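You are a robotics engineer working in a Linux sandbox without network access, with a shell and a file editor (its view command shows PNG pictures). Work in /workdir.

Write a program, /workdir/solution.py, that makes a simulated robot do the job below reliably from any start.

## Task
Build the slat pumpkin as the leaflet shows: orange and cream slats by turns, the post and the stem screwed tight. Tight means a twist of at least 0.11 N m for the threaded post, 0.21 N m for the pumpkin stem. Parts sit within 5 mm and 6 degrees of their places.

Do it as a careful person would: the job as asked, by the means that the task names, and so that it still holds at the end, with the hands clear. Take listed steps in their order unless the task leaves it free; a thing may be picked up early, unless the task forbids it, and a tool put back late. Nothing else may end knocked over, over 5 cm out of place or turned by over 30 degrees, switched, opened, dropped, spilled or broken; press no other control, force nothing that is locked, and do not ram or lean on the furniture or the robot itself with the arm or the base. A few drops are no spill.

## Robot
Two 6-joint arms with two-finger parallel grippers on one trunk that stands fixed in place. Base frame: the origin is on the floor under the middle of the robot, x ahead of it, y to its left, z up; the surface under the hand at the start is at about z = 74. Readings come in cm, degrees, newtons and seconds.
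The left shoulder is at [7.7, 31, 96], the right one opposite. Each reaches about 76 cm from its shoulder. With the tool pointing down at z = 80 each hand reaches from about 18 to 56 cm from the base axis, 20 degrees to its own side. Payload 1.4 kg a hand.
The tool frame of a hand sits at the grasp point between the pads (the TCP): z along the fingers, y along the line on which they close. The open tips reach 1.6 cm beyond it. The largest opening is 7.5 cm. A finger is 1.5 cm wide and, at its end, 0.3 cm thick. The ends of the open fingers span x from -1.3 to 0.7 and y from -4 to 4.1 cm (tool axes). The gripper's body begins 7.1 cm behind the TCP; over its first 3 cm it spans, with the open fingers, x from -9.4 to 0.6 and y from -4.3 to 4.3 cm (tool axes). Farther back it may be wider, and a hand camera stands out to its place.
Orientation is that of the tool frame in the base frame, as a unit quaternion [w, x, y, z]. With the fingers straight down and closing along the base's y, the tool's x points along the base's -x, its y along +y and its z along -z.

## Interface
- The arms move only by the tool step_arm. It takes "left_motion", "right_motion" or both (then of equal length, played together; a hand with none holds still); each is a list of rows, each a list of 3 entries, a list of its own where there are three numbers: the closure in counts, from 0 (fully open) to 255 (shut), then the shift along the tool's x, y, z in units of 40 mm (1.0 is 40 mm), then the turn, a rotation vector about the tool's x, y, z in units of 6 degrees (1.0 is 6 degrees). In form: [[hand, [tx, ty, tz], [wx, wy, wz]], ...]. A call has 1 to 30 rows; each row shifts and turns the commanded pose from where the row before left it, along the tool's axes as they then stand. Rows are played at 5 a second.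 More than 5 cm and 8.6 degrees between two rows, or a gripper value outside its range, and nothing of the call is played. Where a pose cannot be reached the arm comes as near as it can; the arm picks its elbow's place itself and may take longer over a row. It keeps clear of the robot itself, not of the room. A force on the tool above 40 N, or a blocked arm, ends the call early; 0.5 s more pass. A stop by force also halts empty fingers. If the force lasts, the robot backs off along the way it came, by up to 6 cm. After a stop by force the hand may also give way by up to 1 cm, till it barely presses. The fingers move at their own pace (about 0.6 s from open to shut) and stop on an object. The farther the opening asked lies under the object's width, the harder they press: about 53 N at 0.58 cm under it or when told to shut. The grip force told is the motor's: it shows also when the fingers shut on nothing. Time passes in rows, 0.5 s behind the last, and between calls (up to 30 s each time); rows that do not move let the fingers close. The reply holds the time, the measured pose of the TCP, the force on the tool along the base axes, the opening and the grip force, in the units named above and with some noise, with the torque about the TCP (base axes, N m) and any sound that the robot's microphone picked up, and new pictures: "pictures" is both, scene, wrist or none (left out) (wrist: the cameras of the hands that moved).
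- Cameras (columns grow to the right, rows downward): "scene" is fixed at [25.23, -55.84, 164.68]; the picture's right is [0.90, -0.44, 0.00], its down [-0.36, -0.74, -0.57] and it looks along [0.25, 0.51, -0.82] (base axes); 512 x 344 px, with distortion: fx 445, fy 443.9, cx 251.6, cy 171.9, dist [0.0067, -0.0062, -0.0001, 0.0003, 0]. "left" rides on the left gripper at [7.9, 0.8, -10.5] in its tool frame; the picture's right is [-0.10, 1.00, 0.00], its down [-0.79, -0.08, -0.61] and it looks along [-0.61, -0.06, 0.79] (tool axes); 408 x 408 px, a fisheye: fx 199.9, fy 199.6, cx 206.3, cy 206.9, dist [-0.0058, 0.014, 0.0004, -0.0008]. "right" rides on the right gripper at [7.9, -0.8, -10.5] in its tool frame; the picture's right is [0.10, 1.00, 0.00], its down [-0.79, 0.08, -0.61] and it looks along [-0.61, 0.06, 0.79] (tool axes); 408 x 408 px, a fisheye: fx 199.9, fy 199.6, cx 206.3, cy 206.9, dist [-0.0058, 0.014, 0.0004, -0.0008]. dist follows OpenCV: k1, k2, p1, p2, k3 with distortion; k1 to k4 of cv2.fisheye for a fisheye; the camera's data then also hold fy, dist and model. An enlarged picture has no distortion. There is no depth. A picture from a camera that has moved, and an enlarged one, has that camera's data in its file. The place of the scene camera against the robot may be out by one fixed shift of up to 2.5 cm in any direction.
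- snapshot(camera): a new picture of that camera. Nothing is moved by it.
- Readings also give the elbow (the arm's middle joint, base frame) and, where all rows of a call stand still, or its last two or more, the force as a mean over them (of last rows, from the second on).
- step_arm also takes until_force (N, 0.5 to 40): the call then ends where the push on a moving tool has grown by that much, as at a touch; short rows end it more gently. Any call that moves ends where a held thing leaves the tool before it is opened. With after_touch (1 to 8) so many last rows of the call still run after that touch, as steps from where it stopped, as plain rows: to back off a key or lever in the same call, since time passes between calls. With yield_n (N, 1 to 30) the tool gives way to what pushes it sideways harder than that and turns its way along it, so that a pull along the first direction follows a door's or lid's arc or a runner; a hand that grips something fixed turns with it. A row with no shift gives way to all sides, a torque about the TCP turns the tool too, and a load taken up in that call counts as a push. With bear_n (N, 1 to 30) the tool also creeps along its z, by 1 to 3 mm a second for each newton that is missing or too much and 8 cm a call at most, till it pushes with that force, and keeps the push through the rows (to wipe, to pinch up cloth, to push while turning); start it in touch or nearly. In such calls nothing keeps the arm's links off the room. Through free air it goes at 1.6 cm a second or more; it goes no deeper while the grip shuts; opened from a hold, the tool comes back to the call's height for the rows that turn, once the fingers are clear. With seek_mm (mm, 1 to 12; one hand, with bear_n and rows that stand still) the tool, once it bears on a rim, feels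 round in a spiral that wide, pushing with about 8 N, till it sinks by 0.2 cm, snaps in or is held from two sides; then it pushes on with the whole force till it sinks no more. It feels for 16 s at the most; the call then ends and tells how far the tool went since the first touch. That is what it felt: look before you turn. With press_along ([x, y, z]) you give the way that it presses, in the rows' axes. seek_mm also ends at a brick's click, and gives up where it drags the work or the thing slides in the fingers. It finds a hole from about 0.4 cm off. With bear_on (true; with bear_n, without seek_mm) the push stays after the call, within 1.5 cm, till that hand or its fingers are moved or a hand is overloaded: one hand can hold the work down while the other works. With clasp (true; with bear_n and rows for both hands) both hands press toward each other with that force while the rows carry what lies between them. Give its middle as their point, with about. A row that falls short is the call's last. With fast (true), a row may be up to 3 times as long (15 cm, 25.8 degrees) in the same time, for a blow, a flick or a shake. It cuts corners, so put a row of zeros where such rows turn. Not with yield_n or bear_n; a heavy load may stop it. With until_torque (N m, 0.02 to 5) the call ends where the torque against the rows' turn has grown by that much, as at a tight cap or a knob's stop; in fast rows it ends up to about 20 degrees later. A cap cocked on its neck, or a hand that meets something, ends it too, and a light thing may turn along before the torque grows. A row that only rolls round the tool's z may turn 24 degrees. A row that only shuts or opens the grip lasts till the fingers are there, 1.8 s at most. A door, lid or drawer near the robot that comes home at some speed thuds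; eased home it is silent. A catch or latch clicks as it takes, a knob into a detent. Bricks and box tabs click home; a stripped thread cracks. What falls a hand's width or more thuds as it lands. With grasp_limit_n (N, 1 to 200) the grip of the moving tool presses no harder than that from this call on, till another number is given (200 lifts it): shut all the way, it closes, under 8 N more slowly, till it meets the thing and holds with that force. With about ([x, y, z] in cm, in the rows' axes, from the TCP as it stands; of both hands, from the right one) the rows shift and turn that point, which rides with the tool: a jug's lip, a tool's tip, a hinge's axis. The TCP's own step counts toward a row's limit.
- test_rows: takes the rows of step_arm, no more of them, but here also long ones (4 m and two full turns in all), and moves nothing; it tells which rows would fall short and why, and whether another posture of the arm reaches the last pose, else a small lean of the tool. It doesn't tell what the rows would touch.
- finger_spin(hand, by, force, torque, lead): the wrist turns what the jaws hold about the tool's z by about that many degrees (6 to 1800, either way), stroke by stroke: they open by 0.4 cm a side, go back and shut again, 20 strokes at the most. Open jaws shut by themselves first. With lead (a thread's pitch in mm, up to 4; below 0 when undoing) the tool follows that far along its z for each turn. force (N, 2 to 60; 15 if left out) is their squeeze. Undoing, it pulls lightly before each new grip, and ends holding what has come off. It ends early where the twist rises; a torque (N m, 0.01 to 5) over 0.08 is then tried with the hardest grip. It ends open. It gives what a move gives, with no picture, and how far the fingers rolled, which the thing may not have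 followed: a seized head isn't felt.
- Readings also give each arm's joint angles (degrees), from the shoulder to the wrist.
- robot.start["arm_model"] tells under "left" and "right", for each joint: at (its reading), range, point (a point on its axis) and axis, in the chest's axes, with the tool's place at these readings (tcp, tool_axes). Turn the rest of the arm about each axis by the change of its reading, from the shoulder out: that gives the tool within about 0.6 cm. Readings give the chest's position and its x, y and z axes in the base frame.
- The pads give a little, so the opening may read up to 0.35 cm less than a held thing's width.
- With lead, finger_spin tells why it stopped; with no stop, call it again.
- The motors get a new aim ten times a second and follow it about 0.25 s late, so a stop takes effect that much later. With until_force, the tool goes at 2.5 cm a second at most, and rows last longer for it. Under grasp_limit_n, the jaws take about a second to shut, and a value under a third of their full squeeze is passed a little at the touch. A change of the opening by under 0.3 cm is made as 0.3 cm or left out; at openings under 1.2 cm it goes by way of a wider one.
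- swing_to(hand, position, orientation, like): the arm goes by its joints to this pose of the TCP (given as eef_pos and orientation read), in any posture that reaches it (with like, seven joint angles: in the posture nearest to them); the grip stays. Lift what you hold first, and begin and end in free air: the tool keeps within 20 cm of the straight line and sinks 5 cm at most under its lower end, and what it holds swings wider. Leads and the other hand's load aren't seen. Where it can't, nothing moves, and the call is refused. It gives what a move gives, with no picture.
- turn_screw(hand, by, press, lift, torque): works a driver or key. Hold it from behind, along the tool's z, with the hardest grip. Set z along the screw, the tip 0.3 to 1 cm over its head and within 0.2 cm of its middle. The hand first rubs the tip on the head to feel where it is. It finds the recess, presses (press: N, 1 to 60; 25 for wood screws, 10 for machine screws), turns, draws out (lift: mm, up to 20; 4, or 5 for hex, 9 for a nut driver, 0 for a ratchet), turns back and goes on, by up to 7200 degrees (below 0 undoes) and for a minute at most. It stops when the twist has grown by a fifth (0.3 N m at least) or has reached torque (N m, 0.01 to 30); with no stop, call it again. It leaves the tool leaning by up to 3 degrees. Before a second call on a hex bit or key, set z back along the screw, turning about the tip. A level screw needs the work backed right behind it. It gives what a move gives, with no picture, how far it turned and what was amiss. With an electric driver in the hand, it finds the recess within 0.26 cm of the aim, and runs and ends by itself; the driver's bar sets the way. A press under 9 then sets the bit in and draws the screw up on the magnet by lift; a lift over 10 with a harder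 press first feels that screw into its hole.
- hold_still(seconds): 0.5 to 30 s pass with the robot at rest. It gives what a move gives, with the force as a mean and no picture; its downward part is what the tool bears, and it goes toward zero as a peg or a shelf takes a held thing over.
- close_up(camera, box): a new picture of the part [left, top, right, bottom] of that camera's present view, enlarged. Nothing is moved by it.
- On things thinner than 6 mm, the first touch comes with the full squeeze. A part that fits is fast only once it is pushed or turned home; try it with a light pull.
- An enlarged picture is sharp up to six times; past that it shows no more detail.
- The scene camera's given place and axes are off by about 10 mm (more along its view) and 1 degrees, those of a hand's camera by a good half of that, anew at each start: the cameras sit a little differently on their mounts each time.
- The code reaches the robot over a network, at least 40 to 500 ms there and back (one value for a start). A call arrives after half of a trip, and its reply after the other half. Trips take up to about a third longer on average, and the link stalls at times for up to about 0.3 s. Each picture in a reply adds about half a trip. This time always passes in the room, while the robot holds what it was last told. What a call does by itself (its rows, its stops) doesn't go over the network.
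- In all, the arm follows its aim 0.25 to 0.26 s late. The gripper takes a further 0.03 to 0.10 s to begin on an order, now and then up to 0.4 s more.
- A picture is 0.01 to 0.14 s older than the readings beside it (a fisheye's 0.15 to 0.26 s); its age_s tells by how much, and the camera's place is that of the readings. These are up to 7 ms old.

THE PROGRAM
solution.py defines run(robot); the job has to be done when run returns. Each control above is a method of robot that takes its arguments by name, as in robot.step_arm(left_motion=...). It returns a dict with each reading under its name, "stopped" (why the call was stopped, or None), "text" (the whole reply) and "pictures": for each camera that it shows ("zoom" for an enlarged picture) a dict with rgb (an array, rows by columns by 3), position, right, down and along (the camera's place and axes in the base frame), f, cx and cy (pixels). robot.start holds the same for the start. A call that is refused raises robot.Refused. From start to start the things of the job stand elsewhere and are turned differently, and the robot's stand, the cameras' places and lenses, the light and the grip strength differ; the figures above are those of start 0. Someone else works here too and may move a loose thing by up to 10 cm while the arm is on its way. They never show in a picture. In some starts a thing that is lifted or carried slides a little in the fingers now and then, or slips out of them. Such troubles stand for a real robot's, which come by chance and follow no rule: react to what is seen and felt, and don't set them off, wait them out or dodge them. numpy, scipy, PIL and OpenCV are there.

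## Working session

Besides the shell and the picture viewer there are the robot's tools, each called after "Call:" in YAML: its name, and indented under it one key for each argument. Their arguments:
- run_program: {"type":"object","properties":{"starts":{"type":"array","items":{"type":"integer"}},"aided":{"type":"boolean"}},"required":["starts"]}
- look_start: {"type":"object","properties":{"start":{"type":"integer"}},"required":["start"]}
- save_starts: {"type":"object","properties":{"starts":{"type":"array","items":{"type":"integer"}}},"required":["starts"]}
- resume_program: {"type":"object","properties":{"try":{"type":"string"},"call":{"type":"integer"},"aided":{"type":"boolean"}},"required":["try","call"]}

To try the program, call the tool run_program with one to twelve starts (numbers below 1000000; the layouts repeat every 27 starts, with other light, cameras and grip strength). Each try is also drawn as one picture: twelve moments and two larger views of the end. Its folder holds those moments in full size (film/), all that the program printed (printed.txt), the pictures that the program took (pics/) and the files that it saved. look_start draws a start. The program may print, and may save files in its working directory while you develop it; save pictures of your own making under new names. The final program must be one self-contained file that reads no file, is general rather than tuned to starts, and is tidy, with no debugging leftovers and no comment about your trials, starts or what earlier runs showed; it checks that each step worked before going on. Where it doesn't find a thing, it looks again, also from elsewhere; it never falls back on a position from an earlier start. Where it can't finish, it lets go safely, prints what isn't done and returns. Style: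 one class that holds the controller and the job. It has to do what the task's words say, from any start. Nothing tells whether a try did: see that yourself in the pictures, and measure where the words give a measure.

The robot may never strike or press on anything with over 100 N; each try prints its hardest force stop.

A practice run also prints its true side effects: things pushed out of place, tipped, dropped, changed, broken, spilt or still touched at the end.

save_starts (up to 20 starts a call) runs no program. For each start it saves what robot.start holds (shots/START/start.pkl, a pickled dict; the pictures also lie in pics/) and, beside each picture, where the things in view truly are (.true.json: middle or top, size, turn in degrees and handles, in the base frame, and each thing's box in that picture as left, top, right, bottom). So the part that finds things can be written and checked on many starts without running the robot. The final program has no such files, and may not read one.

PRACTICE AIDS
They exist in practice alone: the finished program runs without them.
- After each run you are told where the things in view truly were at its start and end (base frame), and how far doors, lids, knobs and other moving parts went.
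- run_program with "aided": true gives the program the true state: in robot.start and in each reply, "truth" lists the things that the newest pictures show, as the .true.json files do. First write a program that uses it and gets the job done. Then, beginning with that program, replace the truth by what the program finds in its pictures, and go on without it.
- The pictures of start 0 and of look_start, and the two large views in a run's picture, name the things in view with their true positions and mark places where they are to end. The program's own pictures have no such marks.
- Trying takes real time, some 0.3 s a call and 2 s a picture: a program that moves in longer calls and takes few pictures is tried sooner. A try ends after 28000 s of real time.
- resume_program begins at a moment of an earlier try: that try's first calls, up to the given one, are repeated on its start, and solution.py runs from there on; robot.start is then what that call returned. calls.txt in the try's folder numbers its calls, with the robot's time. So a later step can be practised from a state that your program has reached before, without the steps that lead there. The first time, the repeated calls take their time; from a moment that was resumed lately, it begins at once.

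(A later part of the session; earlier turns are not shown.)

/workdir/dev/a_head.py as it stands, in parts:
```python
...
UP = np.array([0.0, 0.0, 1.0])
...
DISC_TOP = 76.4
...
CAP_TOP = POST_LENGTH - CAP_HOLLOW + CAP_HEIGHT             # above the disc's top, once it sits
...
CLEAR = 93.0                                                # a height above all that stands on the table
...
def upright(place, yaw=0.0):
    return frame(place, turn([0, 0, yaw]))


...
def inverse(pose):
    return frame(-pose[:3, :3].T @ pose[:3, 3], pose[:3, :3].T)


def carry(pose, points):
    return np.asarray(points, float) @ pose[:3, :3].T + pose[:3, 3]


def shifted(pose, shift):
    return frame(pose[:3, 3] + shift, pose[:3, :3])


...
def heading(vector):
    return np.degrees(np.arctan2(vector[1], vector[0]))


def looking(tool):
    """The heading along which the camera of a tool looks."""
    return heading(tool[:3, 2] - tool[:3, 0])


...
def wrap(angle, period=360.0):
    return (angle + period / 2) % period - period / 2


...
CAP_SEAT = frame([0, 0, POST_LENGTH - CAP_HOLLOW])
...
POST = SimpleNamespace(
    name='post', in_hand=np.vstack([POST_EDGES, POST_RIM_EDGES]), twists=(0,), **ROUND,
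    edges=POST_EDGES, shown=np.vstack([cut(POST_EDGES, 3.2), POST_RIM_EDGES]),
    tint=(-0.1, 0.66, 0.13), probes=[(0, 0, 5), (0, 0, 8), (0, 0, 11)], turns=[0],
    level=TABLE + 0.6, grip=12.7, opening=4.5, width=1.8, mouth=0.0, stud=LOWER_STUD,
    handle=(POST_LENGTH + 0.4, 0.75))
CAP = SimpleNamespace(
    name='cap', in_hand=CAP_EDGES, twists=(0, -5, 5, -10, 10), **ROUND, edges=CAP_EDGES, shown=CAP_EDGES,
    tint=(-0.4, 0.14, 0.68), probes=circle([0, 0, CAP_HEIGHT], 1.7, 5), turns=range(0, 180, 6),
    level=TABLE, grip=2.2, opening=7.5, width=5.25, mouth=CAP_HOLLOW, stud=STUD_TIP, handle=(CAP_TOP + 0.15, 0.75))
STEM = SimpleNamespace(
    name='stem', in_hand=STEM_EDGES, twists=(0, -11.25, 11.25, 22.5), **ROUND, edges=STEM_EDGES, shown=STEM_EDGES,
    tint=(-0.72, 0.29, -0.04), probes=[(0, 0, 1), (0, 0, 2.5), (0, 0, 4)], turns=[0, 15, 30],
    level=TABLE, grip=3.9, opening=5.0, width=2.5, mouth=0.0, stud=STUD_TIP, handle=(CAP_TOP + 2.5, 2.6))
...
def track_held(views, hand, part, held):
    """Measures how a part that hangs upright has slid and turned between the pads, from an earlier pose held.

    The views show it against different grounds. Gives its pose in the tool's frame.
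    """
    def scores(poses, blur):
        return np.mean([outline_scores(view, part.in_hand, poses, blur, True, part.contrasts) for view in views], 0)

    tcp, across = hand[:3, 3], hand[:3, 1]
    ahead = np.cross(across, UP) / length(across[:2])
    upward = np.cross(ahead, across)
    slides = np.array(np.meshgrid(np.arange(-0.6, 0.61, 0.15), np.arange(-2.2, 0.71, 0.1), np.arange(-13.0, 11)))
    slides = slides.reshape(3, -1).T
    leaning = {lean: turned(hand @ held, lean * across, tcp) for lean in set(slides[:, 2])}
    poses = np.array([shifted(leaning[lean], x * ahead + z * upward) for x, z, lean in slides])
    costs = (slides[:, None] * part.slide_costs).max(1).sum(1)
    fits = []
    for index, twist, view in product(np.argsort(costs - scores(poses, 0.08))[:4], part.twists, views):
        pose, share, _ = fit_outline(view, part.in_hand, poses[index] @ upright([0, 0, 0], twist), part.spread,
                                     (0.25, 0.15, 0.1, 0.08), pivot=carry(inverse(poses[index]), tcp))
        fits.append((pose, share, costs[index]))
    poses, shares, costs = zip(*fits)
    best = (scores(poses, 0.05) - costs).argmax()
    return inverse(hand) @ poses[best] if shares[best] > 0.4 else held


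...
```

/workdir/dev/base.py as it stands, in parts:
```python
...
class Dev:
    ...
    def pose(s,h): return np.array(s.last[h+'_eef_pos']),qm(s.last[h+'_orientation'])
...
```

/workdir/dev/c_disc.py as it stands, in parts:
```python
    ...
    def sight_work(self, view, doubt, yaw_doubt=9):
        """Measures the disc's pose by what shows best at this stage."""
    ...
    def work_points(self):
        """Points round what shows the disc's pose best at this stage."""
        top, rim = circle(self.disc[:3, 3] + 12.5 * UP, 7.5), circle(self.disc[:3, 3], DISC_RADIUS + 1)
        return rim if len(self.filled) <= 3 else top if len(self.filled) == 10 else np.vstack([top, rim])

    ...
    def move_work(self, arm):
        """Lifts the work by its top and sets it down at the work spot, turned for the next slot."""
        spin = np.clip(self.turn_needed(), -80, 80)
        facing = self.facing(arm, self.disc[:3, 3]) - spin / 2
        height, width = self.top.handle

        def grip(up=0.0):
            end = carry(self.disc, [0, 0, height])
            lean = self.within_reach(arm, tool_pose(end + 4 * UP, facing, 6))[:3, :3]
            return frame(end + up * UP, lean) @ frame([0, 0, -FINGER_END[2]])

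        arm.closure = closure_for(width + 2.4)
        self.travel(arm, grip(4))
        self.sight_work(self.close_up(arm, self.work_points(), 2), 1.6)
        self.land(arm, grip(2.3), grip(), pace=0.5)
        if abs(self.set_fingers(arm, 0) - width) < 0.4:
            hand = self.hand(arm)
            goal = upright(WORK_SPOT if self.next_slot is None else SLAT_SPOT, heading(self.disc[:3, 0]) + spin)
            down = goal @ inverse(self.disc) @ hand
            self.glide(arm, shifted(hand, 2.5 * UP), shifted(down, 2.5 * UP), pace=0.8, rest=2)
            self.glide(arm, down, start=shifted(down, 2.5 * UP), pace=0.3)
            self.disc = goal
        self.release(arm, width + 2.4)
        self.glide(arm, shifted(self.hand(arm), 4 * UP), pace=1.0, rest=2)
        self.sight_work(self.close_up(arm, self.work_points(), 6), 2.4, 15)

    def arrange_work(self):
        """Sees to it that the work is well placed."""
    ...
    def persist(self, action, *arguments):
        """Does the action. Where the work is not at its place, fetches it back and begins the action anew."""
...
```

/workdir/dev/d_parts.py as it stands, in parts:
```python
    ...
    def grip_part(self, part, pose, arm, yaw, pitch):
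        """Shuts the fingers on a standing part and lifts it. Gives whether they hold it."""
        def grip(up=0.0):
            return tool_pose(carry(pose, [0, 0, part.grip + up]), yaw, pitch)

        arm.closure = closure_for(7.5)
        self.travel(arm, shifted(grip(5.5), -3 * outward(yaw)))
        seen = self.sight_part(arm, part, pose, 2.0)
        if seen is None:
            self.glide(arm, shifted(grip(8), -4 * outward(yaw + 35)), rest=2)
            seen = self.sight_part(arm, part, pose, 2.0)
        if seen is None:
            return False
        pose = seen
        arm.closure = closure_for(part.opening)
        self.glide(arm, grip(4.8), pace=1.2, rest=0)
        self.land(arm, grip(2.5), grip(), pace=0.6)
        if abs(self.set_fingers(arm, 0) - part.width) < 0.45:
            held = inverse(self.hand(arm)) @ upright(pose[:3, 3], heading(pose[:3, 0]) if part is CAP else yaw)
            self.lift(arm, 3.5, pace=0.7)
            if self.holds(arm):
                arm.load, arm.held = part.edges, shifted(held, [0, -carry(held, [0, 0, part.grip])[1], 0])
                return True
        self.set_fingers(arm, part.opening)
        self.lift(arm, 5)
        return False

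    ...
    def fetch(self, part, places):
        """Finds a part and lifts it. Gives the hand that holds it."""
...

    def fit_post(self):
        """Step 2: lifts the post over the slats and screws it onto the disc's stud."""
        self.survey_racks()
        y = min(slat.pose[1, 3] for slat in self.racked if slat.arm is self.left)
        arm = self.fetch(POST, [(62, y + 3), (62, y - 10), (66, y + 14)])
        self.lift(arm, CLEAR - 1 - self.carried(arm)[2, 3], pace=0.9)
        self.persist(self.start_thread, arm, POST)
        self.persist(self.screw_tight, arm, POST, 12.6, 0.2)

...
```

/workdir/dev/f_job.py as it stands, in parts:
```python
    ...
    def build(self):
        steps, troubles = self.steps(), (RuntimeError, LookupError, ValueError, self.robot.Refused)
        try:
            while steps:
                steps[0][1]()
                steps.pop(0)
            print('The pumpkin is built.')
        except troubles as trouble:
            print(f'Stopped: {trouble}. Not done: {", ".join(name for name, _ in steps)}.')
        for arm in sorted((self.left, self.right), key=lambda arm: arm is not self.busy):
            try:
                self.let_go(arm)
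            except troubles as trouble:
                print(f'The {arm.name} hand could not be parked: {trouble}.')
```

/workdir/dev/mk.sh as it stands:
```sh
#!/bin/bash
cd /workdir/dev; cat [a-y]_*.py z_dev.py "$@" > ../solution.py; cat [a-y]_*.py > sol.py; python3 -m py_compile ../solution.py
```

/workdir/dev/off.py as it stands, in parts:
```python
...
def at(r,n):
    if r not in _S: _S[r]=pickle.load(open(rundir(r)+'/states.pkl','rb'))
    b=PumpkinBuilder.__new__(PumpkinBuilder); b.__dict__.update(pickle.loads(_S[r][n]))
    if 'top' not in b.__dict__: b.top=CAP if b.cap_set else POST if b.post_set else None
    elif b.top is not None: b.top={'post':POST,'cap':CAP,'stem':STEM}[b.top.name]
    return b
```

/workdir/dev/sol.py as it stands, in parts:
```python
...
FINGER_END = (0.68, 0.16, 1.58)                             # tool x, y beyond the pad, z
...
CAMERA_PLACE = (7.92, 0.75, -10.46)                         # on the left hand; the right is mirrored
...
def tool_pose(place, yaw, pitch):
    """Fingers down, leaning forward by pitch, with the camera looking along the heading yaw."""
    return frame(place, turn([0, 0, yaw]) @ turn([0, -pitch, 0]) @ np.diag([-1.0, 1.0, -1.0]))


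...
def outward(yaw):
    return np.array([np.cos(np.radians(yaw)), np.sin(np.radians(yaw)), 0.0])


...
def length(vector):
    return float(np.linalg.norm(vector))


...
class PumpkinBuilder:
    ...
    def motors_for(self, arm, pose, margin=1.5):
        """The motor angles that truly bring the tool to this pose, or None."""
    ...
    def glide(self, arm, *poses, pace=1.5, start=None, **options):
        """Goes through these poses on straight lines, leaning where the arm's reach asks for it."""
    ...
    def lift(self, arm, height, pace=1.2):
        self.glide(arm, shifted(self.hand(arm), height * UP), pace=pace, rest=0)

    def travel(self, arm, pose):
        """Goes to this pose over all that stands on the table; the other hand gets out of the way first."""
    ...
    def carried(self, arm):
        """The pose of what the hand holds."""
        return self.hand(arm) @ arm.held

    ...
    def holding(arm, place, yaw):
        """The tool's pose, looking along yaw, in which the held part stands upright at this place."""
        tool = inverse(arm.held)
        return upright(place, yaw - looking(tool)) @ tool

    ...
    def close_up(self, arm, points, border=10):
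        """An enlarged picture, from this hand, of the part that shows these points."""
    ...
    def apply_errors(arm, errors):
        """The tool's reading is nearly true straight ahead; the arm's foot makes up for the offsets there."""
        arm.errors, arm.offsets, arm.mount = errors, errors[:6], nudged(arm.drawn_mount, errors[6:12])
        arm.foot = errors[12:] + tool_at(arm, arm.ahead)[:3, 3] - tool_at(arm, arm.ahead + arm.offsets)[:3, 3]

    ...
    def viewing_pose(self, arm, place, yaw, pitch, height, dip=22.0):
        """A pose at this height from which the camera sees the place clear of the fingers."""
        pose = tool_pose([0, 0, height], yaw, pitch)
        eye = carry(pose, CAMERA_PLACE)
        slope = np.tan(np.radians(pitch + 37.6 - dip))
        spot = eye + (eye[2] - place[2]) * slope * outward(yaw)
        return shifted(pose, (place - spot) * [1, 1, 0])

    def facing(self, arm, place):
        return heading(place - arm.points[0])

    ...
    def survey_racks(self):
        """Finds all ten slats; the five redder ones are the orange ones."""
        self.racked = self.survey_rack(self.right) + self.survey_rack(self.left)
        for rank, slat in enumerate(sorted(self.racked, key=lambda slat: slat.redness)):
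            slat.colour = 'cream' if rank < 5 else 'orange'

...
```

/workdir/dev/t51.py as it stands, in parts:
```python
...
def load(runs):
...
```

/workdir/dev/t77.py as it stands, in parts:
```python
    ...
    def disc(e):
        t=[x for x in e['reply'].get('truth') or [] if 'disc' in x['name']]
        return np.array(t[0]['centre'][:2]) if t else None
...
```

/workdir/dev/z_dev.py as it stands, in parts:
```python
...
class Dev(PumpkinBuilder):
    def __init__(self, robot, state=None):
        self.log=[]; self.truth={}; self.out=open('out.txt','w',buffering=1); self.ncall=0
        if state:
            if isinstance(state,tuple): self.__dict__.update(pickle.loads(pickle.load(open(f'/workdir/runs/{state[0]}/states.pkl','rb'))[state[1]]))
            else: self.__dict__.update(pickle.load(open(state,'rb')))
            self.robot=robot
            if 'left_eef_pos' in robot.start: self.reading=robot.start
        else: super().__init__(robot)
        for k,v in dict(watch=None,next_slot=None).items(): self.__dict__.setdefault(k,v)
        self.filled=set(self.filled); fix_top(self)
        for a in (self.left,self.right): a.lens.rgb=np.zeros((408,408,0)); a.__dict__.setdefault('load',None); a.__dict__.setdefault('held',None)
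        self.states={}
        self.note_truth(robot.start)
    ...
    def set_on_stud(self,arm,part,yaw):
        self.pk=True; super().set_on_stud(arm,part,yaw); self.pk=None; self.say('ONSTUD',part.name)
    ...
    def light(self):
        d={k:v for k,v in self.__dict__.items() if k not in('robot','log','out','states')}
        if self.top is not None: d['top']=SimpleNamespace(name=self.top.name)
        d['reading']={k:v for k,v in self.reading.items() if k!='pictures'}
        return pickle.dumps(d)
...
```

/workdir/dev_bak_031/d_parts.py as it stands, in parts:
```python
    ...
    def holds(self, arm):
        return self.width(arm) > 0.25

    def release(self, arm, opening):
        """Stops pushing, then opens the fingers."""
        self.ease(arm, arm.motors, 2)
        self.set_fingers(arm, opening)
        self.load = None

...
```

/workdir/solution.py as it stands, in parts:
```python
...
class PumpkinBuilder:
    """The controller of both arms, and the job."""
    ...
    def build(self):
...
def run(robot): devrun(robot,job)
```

```bash
cd /workdir/dev; python3 - <<'E'
s=open('c_disc.py').read()
old='''            self.glide(arm, down, start=shifted(down, 2.5 * UP), pace=0.3)
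            self.disc = goal
'''
new='''            if self.holds(arm):
                self.glide(arm, down, start=shifted(down, 2.5 * UP), pace=0.3)
                self.disc = goal
'''
assert old in s; s=s.replace(old,new); open('c_disc.py','w').write(s)

s=open('d_parts.py').read()
old=s[s.index("    def fit_post"):]
new='''    def bring(self, part, places, action):
        """Fetches a part and sets it on by this action, anew if it slips out. Gives the hand that did it."""
        for _ in range(3):
            arm = self.fetch(part, places)
            if part is POST:
                self.lift(arm, CLEAR - 1 - self.carried(arm)[2, 3], pace=0.9)
            try:
                self.persist(action, arm, part)
                return arm
            except RuntimeError:
                if self.holds(arm):
                    raise
                self.release(arm, 7.5)
        raise RuntimeError(f'the {part.name} keeps slipping out')

    def fit_post(self):
        """Step 2: lifts the post over the slats and screws it onto the disc's stud."""
        self.survey_racks()
        y = min(slat.pose[1, 3] for slat in self.racked if slat.arm is self.left)
        arm = self.bring(POST, [(62, y + 3), (62, y - 10), (66, y + 14)], self.start_thread)
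        self.persist(self.screw_tight, arm, POST, 12.6, 0.2)

    def set_cap(self, arm, part):
        """Lowers the held cap over the stud and the slats' horns, with its leaves in line with two slats."""
        def in_line(yaw):
            return yaw + wrap(heading(self.disc[:3, 0]) + looking(inverse(arm.held)) - yaw, 36)

        yaw = in_line(self.facing(arm, self.disc[:3, 3]))
        self.set_on_stud(arm, part, yaw)
        seated = self.holding(arm, [*self.carried(arm)[:2, 3], DISC_TOP + CAP_SEAT[2, 3] - 1.0], in_line(yaw))
        self.glide(arm, seated, pace=0.3)
        self.disc, self.top = upright(self.disc[:3, 3], heading((seated @ arm.held)[:3, 0])), part
        self.release(arm, 6.8)
        self.lift(arm, 4.5)

    def check_cap(self, arm):
        top = carry(self.disc, [0, 0, CAP_TOP])
        self.travel(arm, self.viewing_pose(arm, top, self.facing(arm, top), 20, 99))
        if self.sight_work(self.close_up(arm, self.work_points(), 4), 1.4)[2, 3] > DISC_TOP + 0.45:
            raise RuntimeError('the cap does not sit')

    def fit_cap(self):
        """Step 5: sets the leaf cap on."""
        self.arrange_work()
        arm = self.bring(CAP, [(62, -22), (62, -3), (56, -36), (62, 16), (46, -20), (46, 2)], self.set_cap)
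        self.persist(self.check_cap, arm)

    def fit_stem(self):
        """Step 6: screws the stem onto the post."""
        arm = self.bring(STEM, [(61, 9), (62, -8), (62, 26), (46, 8), (62, -26), (46, -12)], self.start_thread)
        self.persist(self.screw_tight, arm, STEM, CAP_TOP + 3.7, 0.33)
'''
s=s.replace(old,new); open('d_parts.py','w').write(s)

s=open('a_head.py').read()
s=s.replace("np.arange(-13.0, 11)","np.arange(-18.0, 11)"); open('a_head.py','w').write(s)
s=open('f_job.py').read()
s=s.replace("(RuntimeError, LookupError, ValueError, self.robot.Refused)","(RuntimeError, LookupError, ValueError, cv2.error, self.robot.Refused)"); open('f_job.py','w').write(s)
s=open('z_dev.py').read()
s=s.replace("a.lens.rgb=np.zeros((408,408,0));","a.lens.rgb=np.zeros((408,408,0)); a.lens.hidden=None;")
s=s.replace("if k not in('robot','log','out','states')","if k not in('robot','log','out','states','things')")
open('z_dev.py','w').write(s)
E
./mk.sh e23.py; python3 - <<'E'
import sys; sys.path.insert(0,'/workdir/dev')
from off import *
b=at('039_start45',700)
for k,v in b.__dict__.items(): 
    n=len(pickle.dumps(v))
    if n>3000: print(k,n)
for k,v in b.left.__dict__.items(): 
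    n=len(pickle.dumps(v))
    if n>3000: print(' left',k,n)
E
grep -h 'top (\|disc (' ../runs/039_start45/out.txt | wc -l; for r in ../runs/03[7-9]*; do grep -A3 'ONSTUD cap' $r/out.txt | grep 'top ((' | head -1 | cut -d'[' -f3 | cut -d, -f3 | cut -d']' -f1; done | tr '\n' ' '
```

```text
reading 3920
left 198409
right 169033
sightings 372566
busy 198409
top 29834
racked 369023
 left lens 167114
 left load 29340
68
```

```bash
cd /workdir/dev; for r in ../runs/03[7-9]*; do awk '/ONSTUD cap/{f=1} f&&/top \(\(/{print; exit}' $r/out.txt | sed 's/.*(array(\[//; s/.*top (\(array\)*(\[//' | cut -d']' -f1 | cut -d, -f3; done | tr '\n' ' '; awk '/ONSTUD cap/{f=1} f{print}' ../runs/039_start45/out.txt | head -5 | cut -c1-150
```

```text
[668 1128] ONSTUD cap
[676 1140] top (array([29.33, -0.27, 91.68]), array([  -0.03,   -0.18, -148.39]))
[677 1140]    > taken
[677 1140]    T slotted disc [29.4, -0.1, 75.8] 140.0 0 [74.0, 77.6] {}
[677 1140]    T threaded post [29.4, -0.1, 84.1] 3.0 0 [76.4, 91.7] {}
```

```bash
cd /workdir/dev; for r in ../runs/03[7-9]*; do awk '/ONSTUD cap/{f=1} f&&/top \(array/{print; exit}' $r/out.txt | cut -d'[' -f3 | cut -d']' -f1 | cut -d, -f3; done | tr '\n' ' '; (cat [a-y]_*.py; printf '\n\ndef run(robot):\n    PumpkinBuilder(robot).build()\n') > final.py; awk 'length>120' final.py; python3 -m pyflakes final.py 2>&1 | head; python3 - <<'E'
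import re,ast
s=open('/workdir/dev/final.py').read(); t=ast.parse(s)
names=[n.name for n in ast.walk(t) if isinstance(n,ast.FunctionDef)]+[x.id for n in t.body if isinstance(n,ast.Assign) for tt in n.targets for x in ast.walk(tt) if isinstance(x,ast.Name)]
print([n for n in names if len(re.findall(r'\b'+n+r'\b',s))<2], len(s.split('\n')))
E
```

```text
 91.63  91.54  91.65  91.67  91.74  91.62  91.6   91.72  91.68  91.61  91.62  91.58  91.63  91.65  91.64  91.62  91.68  91.63  91.69  91.59  91.72  91.58  91.67  91.62  91.63 
python3.13: No module named pyflakes
['__init__'] 1667
```

```bash
cd /workdir/dev; cat > fin.sh <<'E'
#!/bin/bash
cd /workdir/dev; (cat [a-y]_*.py; printf '\n\ndef run(robot):\n    PumpkinBuilder(robot).build()\n') > final.py; cp final.py ../solution.py; python3 -m py_compile ../solution.py; awk 'length>120' final.py
E
chmod +x fin.sh; ./fin.sh; mkdir -p ../dev_bak_040; cp [a-z]_*.py final.py ../dev_bak_040/; rm -f ../runs/03[0-6]*/states.pkl; tail -5 ../solution.py
```

```text
                print(f'The {arm.name} hand could not be parked: {trouble}.')


def run(robot):
    PumpkinBuilder(robot).build()
```

Call:
run_program:
  starts: [100,101,102,103,104,105,106,107,108,109]

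```text
start 100: the program ran to its end; ended at 1536 s after 945 calls; force stops 0; side effects: none; picture: runs/040_start100/film.png
truly, at the start (base frame, cm): slotted disc middle [47.9, 5.2, 75.8], turned -93.0 degrees; orange pumpkin slat middle [50.5, 38.7, 81.7], turned 0.0 degrees; cream pumpkin slat middle [50.5, 34.6, 81.7], turned 0.0 degrees; orange pumpkin slat middle [50.5, -16.4, 81.7], turned 0.0 degrees; cream pumpkin slat middle [50.5, 26.4, 81.7], turned 0.0 degrees; orange pumpkin slat middle [50.5, 30.5, 81.7], turned 0.0 degrees; cream pumpkin slat middle [50.5, -12.3, 81.7], turned 0.0 degrees; orange pumpkin slat middle [50.5, 22.3, 81.7], turned 0.0 degrees; cream pumpkin slat middle [50.5, -28.7, 81.7], turned 0.0 degrees; orange pumpkin slat middle [50.5, -24.6, 81.7], turned 0.0 degrees; cream pumpkin slat middle [50.5, -20.5, 81.7], turned 0.0 degrees; leaf cap middle [63.9, -8.2, 75.1], turned -10.0 degrees; threaded post middle [62.5, 25.0, 82.2], turned -90.0 degrees; pumpkin stem middle [68.3, 4.5, 76.4], turned -168.0 degrees; cone pick middle [22.5, -61.5, 78.1], turned -90.0 degrees; rose pick middle [30.8, -61.4, 77.0], turned -90.0 degrees
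truly, at the end (base frame, cm): slotted disc middle [28.1, 0.6, 75.8], turned 176.0 degrees; orange pumpkin slat middle [32.1, -2.7, 82.1], turned -40.0 degrees; cream pumpkin slat middle [23.7, -2.1, 82.1], turned -148.0 degrees; orange pumpkin slat middle [32.5, 3.4, 82.1], turned 32.0 degrees; cream pumpkin slat middle [24.1, 4.0, 82.1], turned 140.0 degrees; orange pumpkin slat middle [26.1, -4.2, 82.1], turned -112.0 degrees; cream pumpkin slat middle [29.3, -4.4, 82.1], turned -75.0 degrees; orange pumpkin slat middle [22.9, 1.0, 82.1], turned 176.0 degrees; cream pumpkin slat middle [30.1, 5.4, 82.1], turned 67.0 degrees; orange pumpkin slat middle [26.8, 5.7, 82.1], turned 104.0 degrees; cream pumpkin slat middle [33.3, 0.2, 82.1], turned -4.0 degrees; leaf cap middle [28.1, 0.6, 89.5], turned -41.0 degrees; threaded post middle [28.1, 0.6, 84.1], turned -175.0 degrees; pumpkin stem middle [28.1, 0.6, 93.0], turned 122.0 degrees; cone pick middle [22.5, -61.5, 78.1], turned -90.0 degrees; rose pick middle [30.8, -61.4, 77.0], turned -90.0 degrees
The pumpkin is built.

start 101: the program ran to its end; ended at 1460 s after 868 calls; force stops 0; side effects: none; picture: runs/040_start101/film.png
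truly, at the start (base frame, cm): slotted disc middle [49.7, 3.0, 75.8], turned -65.0 degrees; orange pumpkin slat middle [50.5, 38.7, 81.7], turned 0.0 degrees; cream pumpkin slat middle [50.5, 34.6, 81.7], turned 0.0 degrees; orange pumpkin slat middle [50.5, -16.4, 81.7], turned 0.0 degrees; cream pumpkin slat middle [50.5, 26.4, 81.7], turned 0.0 degrees; orange pumpkin slat middle [50.5, 30.5, 81.7], turned 0.0 degrees; cream pumpkin slat middle [50.5, -12.3, 81.7], turned 0.0 degrees; orange pumpkin slat middle [50.5, 22.3, 81.7], turned 0.0 degrees; cream pumpkin slat middle [50.5, -28.7, 81.7], turned 0.0 degrees; orange pumpkin slat middle [50.5, -24.6, 81.7], turned 0.0 degrees; cream pumpkin slat middle [50.5, -20.5, 81.7], turned 0.0 degrees; leaf cap middle [69.0, -24.7, 75.1], turned 14.0 degrees; threaded post middle [62.5, 25.0, 82.2], turned -90.0 degrees; pumpkin stem middle [66.1, 18.8, 76.4], turned -159.0 degrees; cone pick middle [22.5, -61.5, 78.1], turned -90.0 degrees; rose pick middle [30.8, -61.4, 77.0], turned -90.0 degrees
truly, at the end (base frame, cm): slotted disc middle [28.9, 1.2, 75.8], turned -41.0 degrees; orange pumpkin slat middle [32.9, -2.2, 82.1], turned -41.0 degrees; cream pumpkin slat middle [24.5, -1.5, 82.1], turned -149.0 degrees; orange pumpkin slat middle [33.4, 3.9, 82.1], turned 31.0 degrees; cream pumpkin slat middle [25.0, 4.6, 82.1], turned 139.0 degrees; orange pumpkin slat middle [26.9, -3.6, 82.1], turned -114.0 degrees; cream pumpkin slat middle [30.1, -3.9, 82.1], turned -77.0 degrees; orange pumpkin slat middle [23.8, 1.7, 82.1], turned 175.0 degrees; cream pumpkin slat middle [31.0, 6.0, 82.1], turned 67.0 degrees; orange pumpkin slat middle [27.8, 6.3, 82.1], turned 103.0 degrees; cream pumpkin slat middle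 [34.2, 0.7, 82.1], turned -5.0 degrees; leaf cap middle [29.0, 1.2, 89.5], turned -42.0 degrees; threaded post middle [28.9, 1.2, 84.1], turned -60.0 degrees; pumpkin stem middle [28.9, 1.2, 93.0], turned 110.0 degrees; cone pick middle [22.5, -61.5, 78.1], turned -90.0 degrees; rose pick middle [30.8, -61.4, 77.0], turned -90.0 degrees
The pumpkin is built.

start 102: the program ran to its end; ended at 1426 s after 842 calls; force stops 0; side effects: none; picture: runs/040_start102/film.png
truly, at the start (base frame, cm): slotted disc middle [41.8, 12.5, 75.8], turned 95.0 degrees; orange pumpkin slat middle [50.5, 38.7, 81.7], turned 0.0 degrees; cream pumpkin slat middle [50.5, 34.6, 81.7], turned 0.0 degrees; orange pumpkin slat middle [50.5, -16.4, 81.7], turned 0.0 degrees; cream pumpkin slat middle [50.5, 26.4, 81.7], turned 0.0 degrees; orange pumpkin slat middle [50.5, 30.5, 81.7], turned 0.0 degrees; cream pumpkin slat middle [50.5, -12.3, 81.7], turned 0.0 degrees; orange pumpkin slat middle [50.5, 22.3, 81.7], turned 0.0 degrees; cream pumpkin slat middle [50.5, -28.7, 81.7], turned 0.0 degrees; orange pumpkin slat middle [50.5, -24.6, 81.7], turned 0.0 degrees; cream pumpkin slat middle [50.5, -20.5, 81.7], turned 0.0 degrees; leaf cap middle [65.7, -19.3, 75.1], turned 86.0 degrees; threaded post middle [62.5, 25.0, 82.2], turned -90.0 degrees; pumpkin stem middle [58.7, 15.9, 76.4], turned 67.0 degrees; cone pick middle [22.5, -61.5, 78.1], turned -90.0 degrees; rose pick middle [30.8, -61.4, 77.0], turned -90.0 degrees
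truly, at the end (base frame, cm): slotted disc middle [28.4, 0.4, 75.8], turned -105.0 degrees; orange pumpkin slat middle [26.5, 5.3, 82.1], turned 111.0 degrees; cream pumpkin slat middle [33.6, 0.7, 82.1], turned 3.0 degrees; orange pumpkin slat middle [23.2, 0.2, 82.1], turned -177.0 degrees; cream pumpkin slat middle [30.2, -4.4, 82.1], turned -68.0 degrees; orange pumpkin slat middle [32.4, 3.7, 82.1], turned 39.0 degrees; cream pumpkin slat middle [29.7, 5.5, 82.1], turned 75.0 degrees; orange pumpkin slat middle [32.7, -2.4, 82.1], turned -33.0 degrees; cream pumpkin slat middle [24.3, -2.8, 82.1], turned -141.0 degrees; orange pumpkin slat middle [27.0, -4.6, 82.1], turned -105.0 degrees; cream pumpkin slat middle [24.0, 3.3, 82.1], turned 146.0 degrees; leaf cap middle [28.4, 0.4, 89.5], turned 145.0 degrees; threaded post middle [28.4, 0.4, 84.1], turned 77.0 degrees; pumpkin stem middle [28.4, 0.4, 93.0], turned 147.0 degrees; cone pick middle [22.5, -61.5, 78.1], turned -90.0 degrees; rose pick middle [30.8, -61.4, 77.0], turned -90.0 degrees
The pumpkin is built.

start 103: the program ran to its end; ended at 1567 s after 818 calls; force stops 0; side effects: none; picture: runs/040_start103/film.png
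truly, at the start (base frame, cm): slotted disc middle [55.7, -1.5, 75.8], turned -104.0 degrees; orange pumpkin slat middle [50.5, 33.7, 81.7], turned 0.0 degrees; cream pumpkin slat middle [50.5, 29.6, 81.7], turned 0.0 degrees; orange pumpkin slat middle [50.5, -21.4, 81.7], turned 0.0 degrees; cream pumpkin slat middle [50.5, 21.4, 81.7], turned 0.0 degrees; orange pumpkin slat middle [50.5, 25.5, 81.7], turned 0.0 degrees; cream pumpkin slat middle [50.5, -17.3, 81.7], turned 0.0 degrees; orange pumpkin slat middle [50.5, 17.3, 81.7], turned 0.0 degrees; cream pumpkin slat middle [50.5, -33.7, 81.7], turned 0.0 degrees; orange pumpkin slat middle [50.5, -29.6, 81.7], turned 0.0 degrees; cream pumpkin slat middle [50.5, -25.5, 81.7], turned 0.0 degrees; leaf cap middle [64.0, -21.1, 75.1], turned -164.0 degrees; threaded post middle [62.5, 20.0, 82.2], turned -90.0 degrees; pumpkin stem middle [56.8, 12.2, 76.4], turned -54.0 degrees; bow tie joiner middle [45.5, 46.9, 75.6], turned -90.0 degrees; bow tie joiner middle [45.5, 53.3, 75.6], turned -90.0 degrees
truly, at the end (base frame, cm): slotted disc middle [28.6, 1.1, 75.8], turned 80.0 degrees; orange pumpkin slat middle [26.3, 5.8, 82.1], turned 116.0 degrees; cream pumpkin slat middle [33.8, 1.8, 82.1], turned 8.0 degrees; orange pumpkin slat middle [23.5, 0.3, 82.1], turned -171.0 degrees; cream pumpkin slat middle [31.0, -3.6, 82.1], turned -63.0 degrees; orange pumpkin slat middle [32.3, 4.7, 82.1], turned 45.0 degrees; cream pumpkin slat middle [29.4, 6.2, 82.1], turned 81.0 degrees; orange pumpkin slat middle [33.2, -1.3, 82.1], turned -27.0 degrees; cream pumpkin slat middle [24.9, -2.6, 82.1], turned -136.0 degrees; orange pumpkin slat middle [27.7, -4.0, 82.1], turned -100.0 degrees; cream pumpkin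 slat middle [24.0, 3.5, 82.1], turned 152.0 degrees; leaf cap middle [28.6, 1.1, 89.5], turned -28.0 degrees; threaded post middle [28.6, 1.1, 84.1], turned 107.0 degrees; pumpkin stem middle [28.6, 1.1, 93.0], turned 33.0 degrees; bow tie joiner middle [45.5, 46.9, 75.6], turned -90.0 degrees; bow tie joiner middle [45.5, 53.3, 75.6], turned -90.0 degrees
The pumpkin is built.

start 104: the program ran to its end; ended at 1738 s after 960 calls; force stops 0; side effects: none; picture: runs/040_start104/film.png
truly, at the start (base frame, cm): slotted disc middle [46.8, 2.6, 75.8], turned 109.0 degrees; orange pumpkin slat middle [50.5, 38.7, 81.7], turned 0.0 degrees; cream pumpkin slat middle [50.5, 34.6, 81.7], turned 0.0 degrees; orange pumpkin slat middle [50.5, -16.4, 81.7], turned 0.0 degrees; cream pumpkin slat middle [50.5, 26.4, 81.7], turned 0.0 degrees; orange pumpkin slat middle [50.5, 30.5, 81.7], turned 0.0 degrees; cream pumpkin slat middle [50.5, -12.3, 81.7], turned 0.0 degrees; orange pumpkin slat middle [50.5, 22.3, 81.7], turned 0.0 degrees; cream pumpkin slat middle [50.5, -28.7, 81.7], turned 0.0 degrees; orange pumpkin slat middle [50.5, -24.6, 81.7], turned 0.0 degrees; cream pumpkin slat middle [50.5, -20.5, 81.7], turned 0.0 degrees; leaf cap middle [62.5, -19.3, 75.1], turned 118.0 degrees; threaded post middle [62.5, 25.0, 82.2], turned -90.0 degrees; pumpkin stem middle [60.5, 11.7, 76.4], turned -98.0 degrees; bow tie joiner middle [45.5, 51.9, 75.6], turned -90.0 degrees; bow tie joiner middle [45.5, 58.3, 75.6], turned -90.0 degrees
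truly, at the end (base frame, cm): slotted disc middle [29.0, 1.1, 75.8], turned 63.0 degrees; orange pumpkin slat middle [26.6, -3.6, 82.1], turned -117.0 degrees; cream pumpkin slat middle [24.4, -1.3, 82.1], turned -153.0 degrees; orange pumpkin slat middle [32.7, -2.6, 82.1], turned -45.0 degrees; cream pumpkin slat middle [25.3, 4.8, 82.1], turned 136.0 degrees; orange pumpkin slat middle [23.8, 1.9, 82.1], turned 172.0 degrees; cream pumpkin slat middle [29.8, -4.1, 82.1], turned -81.0 degrees; orange pumpkin slat middle [28.2, 6.2, 82.1], turned 99.0 degrees; cream pumpkin slat middle [31.3, 5.7, 82.1], turned 63.0 degrees; orange pumpkin slat middle [33.6, 3.5, 82.1], turned 28.0 degrees; cream pumpkin slat middle [34.2, 0.3, 82.1], turned -8.0 degrees; leaf cap middle [29.1, 1.1, 89.5], turned 134.0 degrees; threaded post middle [29.0, 1.1, 84.1], turned -126.0 degrees; pumpkin stem middle [29.0, 1.1, 93.0], turned 179.0 degrees; cone pick middle [22.5, -61.5, 78.1], turned -90.0 degrees; rose pick middle [30.8, -61.4, 77.0], turned -90.0 degrees
The pumpkin is built.

start 105: the program ran to its end; ended at 1417 s after 857 calls; force stops 0; side effects: none; picture: runs/040_start105/film.png
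truly, at the start (base frame, cm): slotted disc middle [42.0, 5.8, 75.8], turned -157.0 degrees; orange pumpkin slat middle [50.5, 38.7, 81.7], turned 0.0 degrees; cream pumpkin slat middle [50.5, 34.6, 81.7], turned 0.0 degrees; orange pumpkin slat middle [50.5, -16.4, 81.7], turned 0.0 degrees; cream pumpkin slat middle [50.5, 26.4, 81.7], turned 0.0 degrees; orange pumpkin slat middle [50.5, 30.5, 81.7], turned 0.0 degrees; cream pumpkin slat middle [50.5, -12.3, 81.7], turned 0.0 degrees; orange pumpkin slat middle [50.5, 22.3, 81.7], turned 0.0 degrees; cream pumpkin slat middle [50.5, -28.7, 81.7], turned 0.0 degrees; orange pumpkin slat middle [50.5, -24.6, 81.7], turned 0.0 degrees; cream pumpkin slat middle [50.5, -20.5, 81.7], turned 0.0 degrees; leaf cap middle [60.4, -12.3, 75.1], turned -85.0 degrees; threaded post middle [62.5, 25.0, 82.2], turned -90.0 degrees; pumpkin stem middle [56.0, 0.9, 76.4], turned 165.0 degrees; cone pick middle [22.5, -61.5, 78.1], turned -90.0 degrees; rose pick middle [30.8, -61.4, 77.0], turned -90.0 degrees
truly, at the end (base frame, cm): slotted disc middle [28.6, 0.7, 75.8], turned -24.0 degrees; orange pumpkin slat middle [32.0, 4.6, 82.1], turned 49.0 degrees; cream pumpkin slat middle [33.7, 1.8, 82.1], turned 12.0 degrees; orange pumpkin slat middle [25.9, 5.3, 82.1], turned 120.0 degrees; cream pumpkin slat middle [31.2, -3.8, 82.1], turned -59.0 degrees; orange pumpkin slat middle [33.3, -1.4, 82.1], turned -23.0 degrees; cream pumpkin slat middle [29.1, 5.9, 82.1], turned 85.0 degrees; orange pumpkin slat middle [28.0, -4.5, 82.1], turned -96.0 degrees; cream pumpkin slat middle [25.1, -3.1, 82.1], turned -132.0 degrees; orange pumpkin slat middle [23.5, -0.4, 82.1], turned -168.0 degrees; cream pumpkin slat middle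 [23.8, 2.8, 82.1], turned 156.0 degrees; leaf cap middle [28.5, 0.7, 89.5], turned 121.0 degrees; threaded post middle [28.6, 0.7, 84.1], turned 53.0 degrees; pumpkin stem middle [28.6, 0.7, 93.0], turned -97.0 degrees; cone pick middle [22.5, -61.5, 78.1], turned -90.0 degrees; rose pick middle [30.8, -61.4, 77.0], turned -90.0 degrees
The pumpkin is built.

start 106: the program ran to its end; ended at 1659 s after 861 calls; force stops 0; side effects: none; picture: runs/040_start106/film.png
truly, at the start (base frame, cm): slotted disc middle [59.1, -10.3, 75.8], turned 95.0 degrees; orange pumpkin slat middle [50.5, 28.7, 81.7], turned 0.0 degrees; cream pumpkin slat middle [50.5, 24.6, 81.7], turned 0.0 degrees; orange pumpkin slat middle [50.5, -26.4, 81.7], turned 0.0 degrees; cream pumpkin slat middle [50.5, 16.4, 81.7], turned 0.0 degrees; orange pumpkin slat middle [50.5, 20.5, 81.7], turned 0.0 degrees; cream pumpkin slat middle [50.5, -22.3, 81.7], turned 0.0 degrees; orange pumpkin slat middle [50.5, 12.3, 81.7], turned 0.0 degrees; cream pumpkin slat middle [50.5, -38.7, 81.7], turned 0.0 degrees; orange pumpkin slat middle [50.5, -34.6, 81.7], turned 0.0 degrees; cream pumpkin slat middle [50.5, -30.5, 81.7], turned 0.0 degrees; leaf cap middle [63.4, -26.9, 75.1], turned 152.0 degrees; threaded post middle [62.5, 15.0, 82.2], turned -90.0 degrees; pumpkin stem middle [65.0, 1.9, 76.4], turned -104.0 degrees; cone pick middle [22.5, -71.5, 78.1], turned -90.0 degrees; bow tie joiner middle [45.5, 41.9, 75.6], turned -90.0 degrees
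truly, at the end (base frame, cm): slotted disc middle [28.7, 0.8, 75.8], turned -167.0 degrees; orange pumpkin slat middle [32.1, 4.7, 82.1], turned 49.0 degrees; cream pumpkin slat middle [33.8, 2.0, 82.1], turned 13.0 degrees; orange pumpkin slat middle [26.0, 5.3, 82.1], turned 121.0 degrees; cream pumpkin slat middle [31.4, -3.7, 82.1], turned -59.0 degrees; orange pumpkin slat middle [33.5, -1.2, 82.1], turned -22.0 degrees; cream pumpkin slat middle [29.1, 6.0, 82.1], turned 86.0 degrees; orange pumpkin slat middle [28.3, -4.4, 82.1], turned -94.0 degrees; cream pumpkin slat middle [25.3, -3.1, 82.1], turned -131.0 degrees; orange pumpkin slat middle [23.7, -0.4, 82.1], turned -167.0 degrees; cream pumpkin slat middle [23.9, 2.8, 82.1], turned 157.0 degrees; leaf cap middle [28.7, 0.8, 89.5], turned -59.0 degrees; threaded post middle [28.7, 0.8, 84.1], turned 28.0 degrees; pumpkin stem middle [28.7, 0.8, 93.0], turned -6.0 degrees; bow tie joiner middle [45.5, 41.9, 75.6], turned -90.0 degrees; bow tie joiner middle [45.5, 48.3, 75.6], turned -90.0 degrees
The pumpkin is built.

start 107: the program ran to its end; ended at 1339 s after 684 calls; force stops 0; side effects: none; picture: runs/040_start107/film.png
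truly, at the start (base frame, cm): slotted disc middle [45.8, 3.0, 75.8], turned -136.0 degrees; orange pumpkin slat middle [50.5, 38.7, 81.7], turned 0.0 degrees; cream pumpkin slat middle [50.5, 34.6, 81.7], turned 0.0 degrees; orange pumpkin slat middle [50.5, -16.4, 81.7], turned 0.0 degrees; cream pumpkin slat middle [50.5, 26.4, 81.7], turned 0.0 degrees; orange pumpkin slat middle [50.5, 30.5, 81.7], turned 0.0 degrees; cream pumpkin slat middle [50.5, -12.3, 81.7], turned 0.0 degrees; orange pumpkin slat middle [50.5, 22.3, 81.7], turned 0.0 degrees; cream pumpkin slat middle [50.5, -28.7, 81.7], turned 0.0 degrees; orange pumpkin slat middle [50.5, -24.6, 81.7], turned 0.0 degrees; cream pumpkin slat middle [50.5, -20.5, 81.7], turned 0.0 degrees; leaf cap middle [65.9, -1.7, 75.1], turned 93.0 degrees; threaded post middle [62.5, 25.0, 82.2], turned -90.0 degrees; pumpkin stem middle [62.9, 14.9, 76.4], turned -73.0 degrees; bow tie joiner middle [45.5, 51.9, 75.6], turned -90.0 degrees; bow tie joiner middle [45.5, 58.3, 75.6], turned -90.0 degrees
truly, at the end (base frame, cm): slotted disc middle [29.0, 0.3, 75.8], turned -41.0 degrees; orange pumpkin slat middle [33.4, 3.0, 82.1], turned 32.0 degrees; cream pumpkin slat middle [30.2, -4.8, 82.1], turned -75.0 degrees; orange pumpkin slat middle [27.8, 5.3, 82.1], turned 104.0 degrees; cream pumpkin slat middle [24.5, -2.5, 82.1], turned -148.0 degrees; orange pumpkin slat middle [32.9, -3.1, 82.1], turned -41.0 degrees; cream pumpkin slat middle [34.2, -0.1, 82.1], turned -4.0 degrees; orange pumpkin slat middle [27.0, -4.6, 82.1], turned -112.0 degrees; cream pumpkin slat middle [25.0, 3.7, 82.1], turned 139.0 degrees; orange pumpkin slat middle [23.8, 0.7, 82.1], turned 175.0 degrees; cream pumpkin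 slat middle [31.0, 5.1, 82.1], turned 68.0 degrees; leaf cap middle [65.9, -1.7, 75.1], turned 93.0 degrees; threaded post middle [29.0, 0.3, 84.1], turned 14.0 degrees; pumpkin stem middle [62.9, 14.9, 76.4], turned -73.0 degrees; cone pick middle [22.5, -61.5, 78.1], turned -90.0 degrees; rose pick middle [30.8, -61.4, 77.0], turned -90.0 degrees
Stopped: the cap is out of reach. Not done: the leaf cap, the stem.

start 108: the program ran to its end; ended at 1479 s after 918 calls; force stops 0; side effects: none; picture: runs/040_start108/film.png
truly, at the start (base frame, cm): slotted disc middle [55.1, 7.0, 75.8], turned -20.0 degrees; orange pumpkin slat middle [50.5, 38.7, 81.7], turned 0.0 degrees; cream pumpkin slat middle [50.5, 34.6, 81.7], turned 0.0 degrees; orange pumpkin slat middle [50.5, -16.4, 81.7], turned 0.0 degrees; cream pumpkin slat middle [50.5, 26.4, 81.7], turned 0.0 degrees; orange pumpkin slat middle [50.5, 30.5, 81.7], turned 0.0 degrees; cream pumpkin slat middle [50.5, -12.3, 81.7], turned 0.0 degrees; orange pumpkin slat middle [50.5, 22.3, 81.7], turned 0.0 degrees; cream pumpkin slat middle [50.5, -28.7, 81.7], turned 0.0 degrees; orange pumpkin slat middle [50.5, -24.6, 81.7], turned 0.0 degrees; cream pumpkin slat middle [50.5, -20.5, 81.7], turned 0.0 degrees; leaf cap middle [54.0, -35.3, 75.1], turned -166.0 degrees; threaded post middle [62.5, 25.0, 82.2], turned -90.0 degrees; pumpkin stem middle [68.1, 14.3, 76.4], turned -114.0 degrees; cone pick middle [22.5, -61.5, 78.1], turned -90.0 degrees; rose pick middle [30.8, -61.4, 77.0], turned -90.0 degrees
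truly, at the end (base frame, cm): slotted disc middle [28.6, 0.9, 75.8], turned 170.0 degrees; orange pumpkin slat middle [32.3, -2.8, 82.1], turned -45.0 degrees; cream pumpkin slat middle [23.9, -1.3, 82.1], turned -154.0 degrees; orange pumpkin slat middle [33.3, 3.2, 82.1], turned 26.0 degrees; cream pumpkin slat middle [25.0, 4.7, 82.1], turned 135.0 degrees; orange pumpkin slat middle [26.2, -3.7, 82.1], turned -118.0 degrees; cream pumpkin slat middle [29.4, -4.2, 82.1], turned -81.0 degrees; orange pumpkin slat middle [23.5, 1.8, 82.1], turned 170.0 degrees; cream pumpkin slat middle [31.1, 5.5, 82.1], turned 62.0 degrees; orange pumpkin slat middle [27.9, 6.1, 82.1], turned 98.0 degrees; cream pumpkin slat middle [33.8, 0.0, 82.1], turned -10.0 degrees; leaf cap middle [28.5, 0.9, 89.5], turned 169.0 degrees; threaded post middle [28.6, 0.9, 84.1], turned 106.0 degrees; pumpkin stem middle [28.6, 0.9, 93.0], turned 162.0 degrees; cone pick middle [22.5, -61.5, 78.1], turned -90.0 degrees; rose pick middle [30.8, -61.4, 77.0], turned -90.0 degrees
The pumpkin is built.

start 109: the program ran to its end; ended at 1516 s after 844 calls; force stops 0; side effects: none; picture: runs/040_start109/film.png
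truly, at the start (base frame, cm): slotted disc middle [57.4, 0.0, 75.8], turned 2.0 degrees; orange pumpkin slat middle [50.5, 33.7, 81.7], turned 0.0 degrees; cream pumpkin slat middle [50.5, 29.6, 81.7], turned 0.0 degrees; orange pumpkin slat middle [50.5, -21.4, 81.7], turned 0.0 degrees; cream pumpkin slat middle [50.5, 21.4, 81.7], turned 0.0 degrees; orange pumpkin slat middle [50.5, 25.5, 81.7], turned 0.0 degrees; cream pumpkin slat middle [50.5, -17.3, 81.7], turned 0.0 degrees; orange pumpkin slat middle [50.5, 17.3, 81.7], turned 0.0 degrees; cream pumpkin slat middle [50.5, -33.7, 81.7], turned 0.0 degrees; orange pumpkin slat middle [50.5, -29.6, 81.7], turned 0.0 degrees; cream pumpkin slat middle [50.5, -25.5, 81.7], turned 0.0 degrees; leaf cap middle [63.7, -14.1, 75.1], turned -9.0 degrees; threaded post middle [62.5, 20.0, 82.2], turned -90.0 degrees; pumpkin stem middle [69.3, 2.8, 76.4], turned -97.0 degrees; cone pick middle [22.5, -66.5, 78.1], turned -90.0 degrees; rose pick middle [30.8, -66.4, 77.0], turned -90.0 degrees
truly, at the end (base frame, cm): slotted disc middle [28.6, 1.1, 75.8], turned 21.0 degrees; orange pumpkin slat middle [31.9, -2.9, 82.1], turned -51.0 degrees; cream pumpkin slat middle [23.8, -0.7, 82.1], turned -159.0 degrees; orange pumpkin slat middle [33.5, 3.0, 82.1], turned 21.0 degrees; cream pumpkin slat middle [25.3, 5.2, 82.1], turned 130.0 degrees; orange pumpkin slat middle [25.8, -3.2, 82.1], turned -123.0 degrees; cream pumpkin slat middle [28.9, -4.0, 82.1], turned -87.0 degrees; orange pumpkin slat middle [23.6, 2.5, 82.1], turned 165.0 degrees; cream pumpkin slat middle [31.5, 5.5, 82.1], turned 57.0 degrees; orange pumpkin slat middle [28.3, 6.3, 82.1], turned 93.0 degrees; cream pumpkin slat middle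 [33.7, -0.2, 82.1], turned -15.0 degrees; leaf cap middle [28.6, 1.1, 89.5], turned -51.0 degrees; threaded post middle [28.6, 1.1, 84.1], turned -55.0 degrees; pumpkin stem middle [28.6, 1.1, 93.0], turned 169.0 degrees; bow tie joiner middle [45.5, 46.9, 75.6], turned -90.0 degrees; bow tie joiner middle [45.5, 53.3, 75.6], turned -90.0 degrees
The pumpkin is built.
```

```bash
cd /workdir/dev; cp final.py ../dev_bak_040/final.py; ls ../shots | wc -l; cat > t91.py <<'E'
from off import *
import json
b=at('039_start45',700); 
for a in (b.left,b.right): b.apply_errors(a,np.zeros(15))
pickle.dump(b.__dict__|{'top':None},open('nominal.pkl','wb'))
# farthest horizontal distance of the finger end at z=75.3+2.4, by pitch and margin
arm=b.right
for pitch in (40,46,50,54,58):
    out=[]
    for m in (2.2,1.55):
        for d in np.arange(75,40,-0.25):
            end=np.r_[arm.points[0][:2]+d*outward(25)[:2],77.7]
            if b.motors_for(arm,tool_pose(end-tool_pose([0,0,0],25,pitch)[:3,:3]@FINGER_END,25,pitch),m) is not None: break
        out.append(d)
    print(pitch,out,'camera height',(tool_pose([0,0,0],0,pitch)[:3,:3]@(np.array(CAMERA_PLACE)-FINGER_END))[2].round(1))
print(arm.points[0],arm.limits)
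seen={}
for s in range(27):
    T={}
    for f in glob.glob(f'/workdir/shots/{s}/pics/*.true.json'):
        j=json.load(open(f)); j=j if isinstance(j,list) else j.get('things',j)
        for t in j: T[t['name']]=t
    row=[]
    for k in ('leaf cap','pumpkin stem','slotted disc'):
        if k in T:
            c=np.array(T[k].get('centre',T[k].get('middle'))); d=min(length(c[:2]-a.points[0][:2]) for a in (b.left,b.right)); row.append(f"{k[-4:]} {c[0]:.0f},{c[1]:.0f} d={d:.1f}")
    print(s,' | '.join(row))
E
python3 t91.py
```

```text
30
40 [np.float64(65.5), np.float64(65.75)] camera height 4.6
46 [np.float64(68.0), np.float64(68.25)] camera height 3.2
50 [np.float64(69.5), np.float64(69.75)] camera height 2.2
54 [np.float64(71.0), np.float64(71.25)] camera height 1.2
58 [np.float64(72.25), np.float64(72.5)] camera height 0.2
[  6.01 -30.    91.91] [[-148.  -88.    2.  -88.    2. -118.]
 [ 173.  118.  175.   88.  178.  118.]]
0  cap 54,-35 d=48.3 | stem 68,14 d=64.0 | disc 55,7 d=54.2
1  cap 64,-14 d=59.8 | stem 69,3 d=68.9 | disc 57,0 d=59.5
2  cap 64,-20 d=58.9 | stem 66,10 d=63.0 | disc 51,9 d=49.2
3  cap 63,-25 d=57.2 | stem 65,-13 d=61.4 | disc 49,-4 d=50.4
4  cap 65,-25 d=58.8 | stem 67,10 d=64.0 | disc 44,-2 d=46.9
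5  cap 64,-19 d=59.1 | stem 68,15 d=63.6 | disc 55,8 d=53.5
6  cap 72,-35 d=66.2 | stem 65,-5 d=64.0 | disc 43,1 d=46.9
7  cap 49,-39 d=43.9 | stem 56,18 d=51.6 | disc 48,4 d=49.7
8  cap 67,-25 d=61.0 | stem 57,-1 d=58.8 | disc 42,12 d=40.8
9  cap 57,-5 d=56.8 | stem 51,8 d=49.7 | disc 42,-6 d=43.4
10  cap 64,-16 d=60.2 | stem 57,12 d=53.8 | disc 43,3 d=45.8
11  cap 63,-26 d=57.2 | stem 68,17 d=63.2 | disc 52,6 d=52.1
12  cap 63,-3 d=63.2 | stem 63,14 d=59.4 | disc 46,8 d=46.0
13  cap 68,-6 d=66.0 | stem 65,5 d=64.3 | disc 51,-6 d=51.1
14  cap 65,-25 d=59.1 | stem 61,3 d=61.6 | disc 48,3 d=49.9
15  cap 64,-28 d=57.6 | stem 57,5 d=56.3 | disc 54,-8 d=52.6
16  cap 65,-4 d=64.8 | stem 58,17 d=53.1 | disc 51,4 d=51.9
17  cap 63,-22 d=57.8 | stem 56,18 d=51.3 | disc 55,5 d=55.1
18  cap 64,-18 d=59.1 | stem 63,4 d=62.7 | disc 46,4 d=47.6
19  cap 64,-8 d=61.9 | stem 68,4 d=67.3 | disc 48,5 d=48.7
20  cap 69,-25 d=63.2 | stem 66,19 d=61.1 | disc 50,3 d=51.4
21  cap 66,-19 d=60.6 | stem 59,16 d=54.5 | disc 42,12 d=39.8
22  cap 64,-21 d=58.7 | stem 57,12 d=53.8 | disc 56,-2 d=57.3
23  cap 62,-19 d=57.5 | stem 60,12 d=57.5 | disc 47,3 d=49.1
24  cap 60,-12 d=57.2 | stem 56,1 d=57.8 | disc 42,6 d=43.4
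25  cap 63,-27 d=57.5 | stem 65,2 d=65.3 | disc 59,-10 d=56.6
26  cap 66,-2 d=66.2 | stem 63,15 d=58.9 | disc 46,3 d=48.1
```

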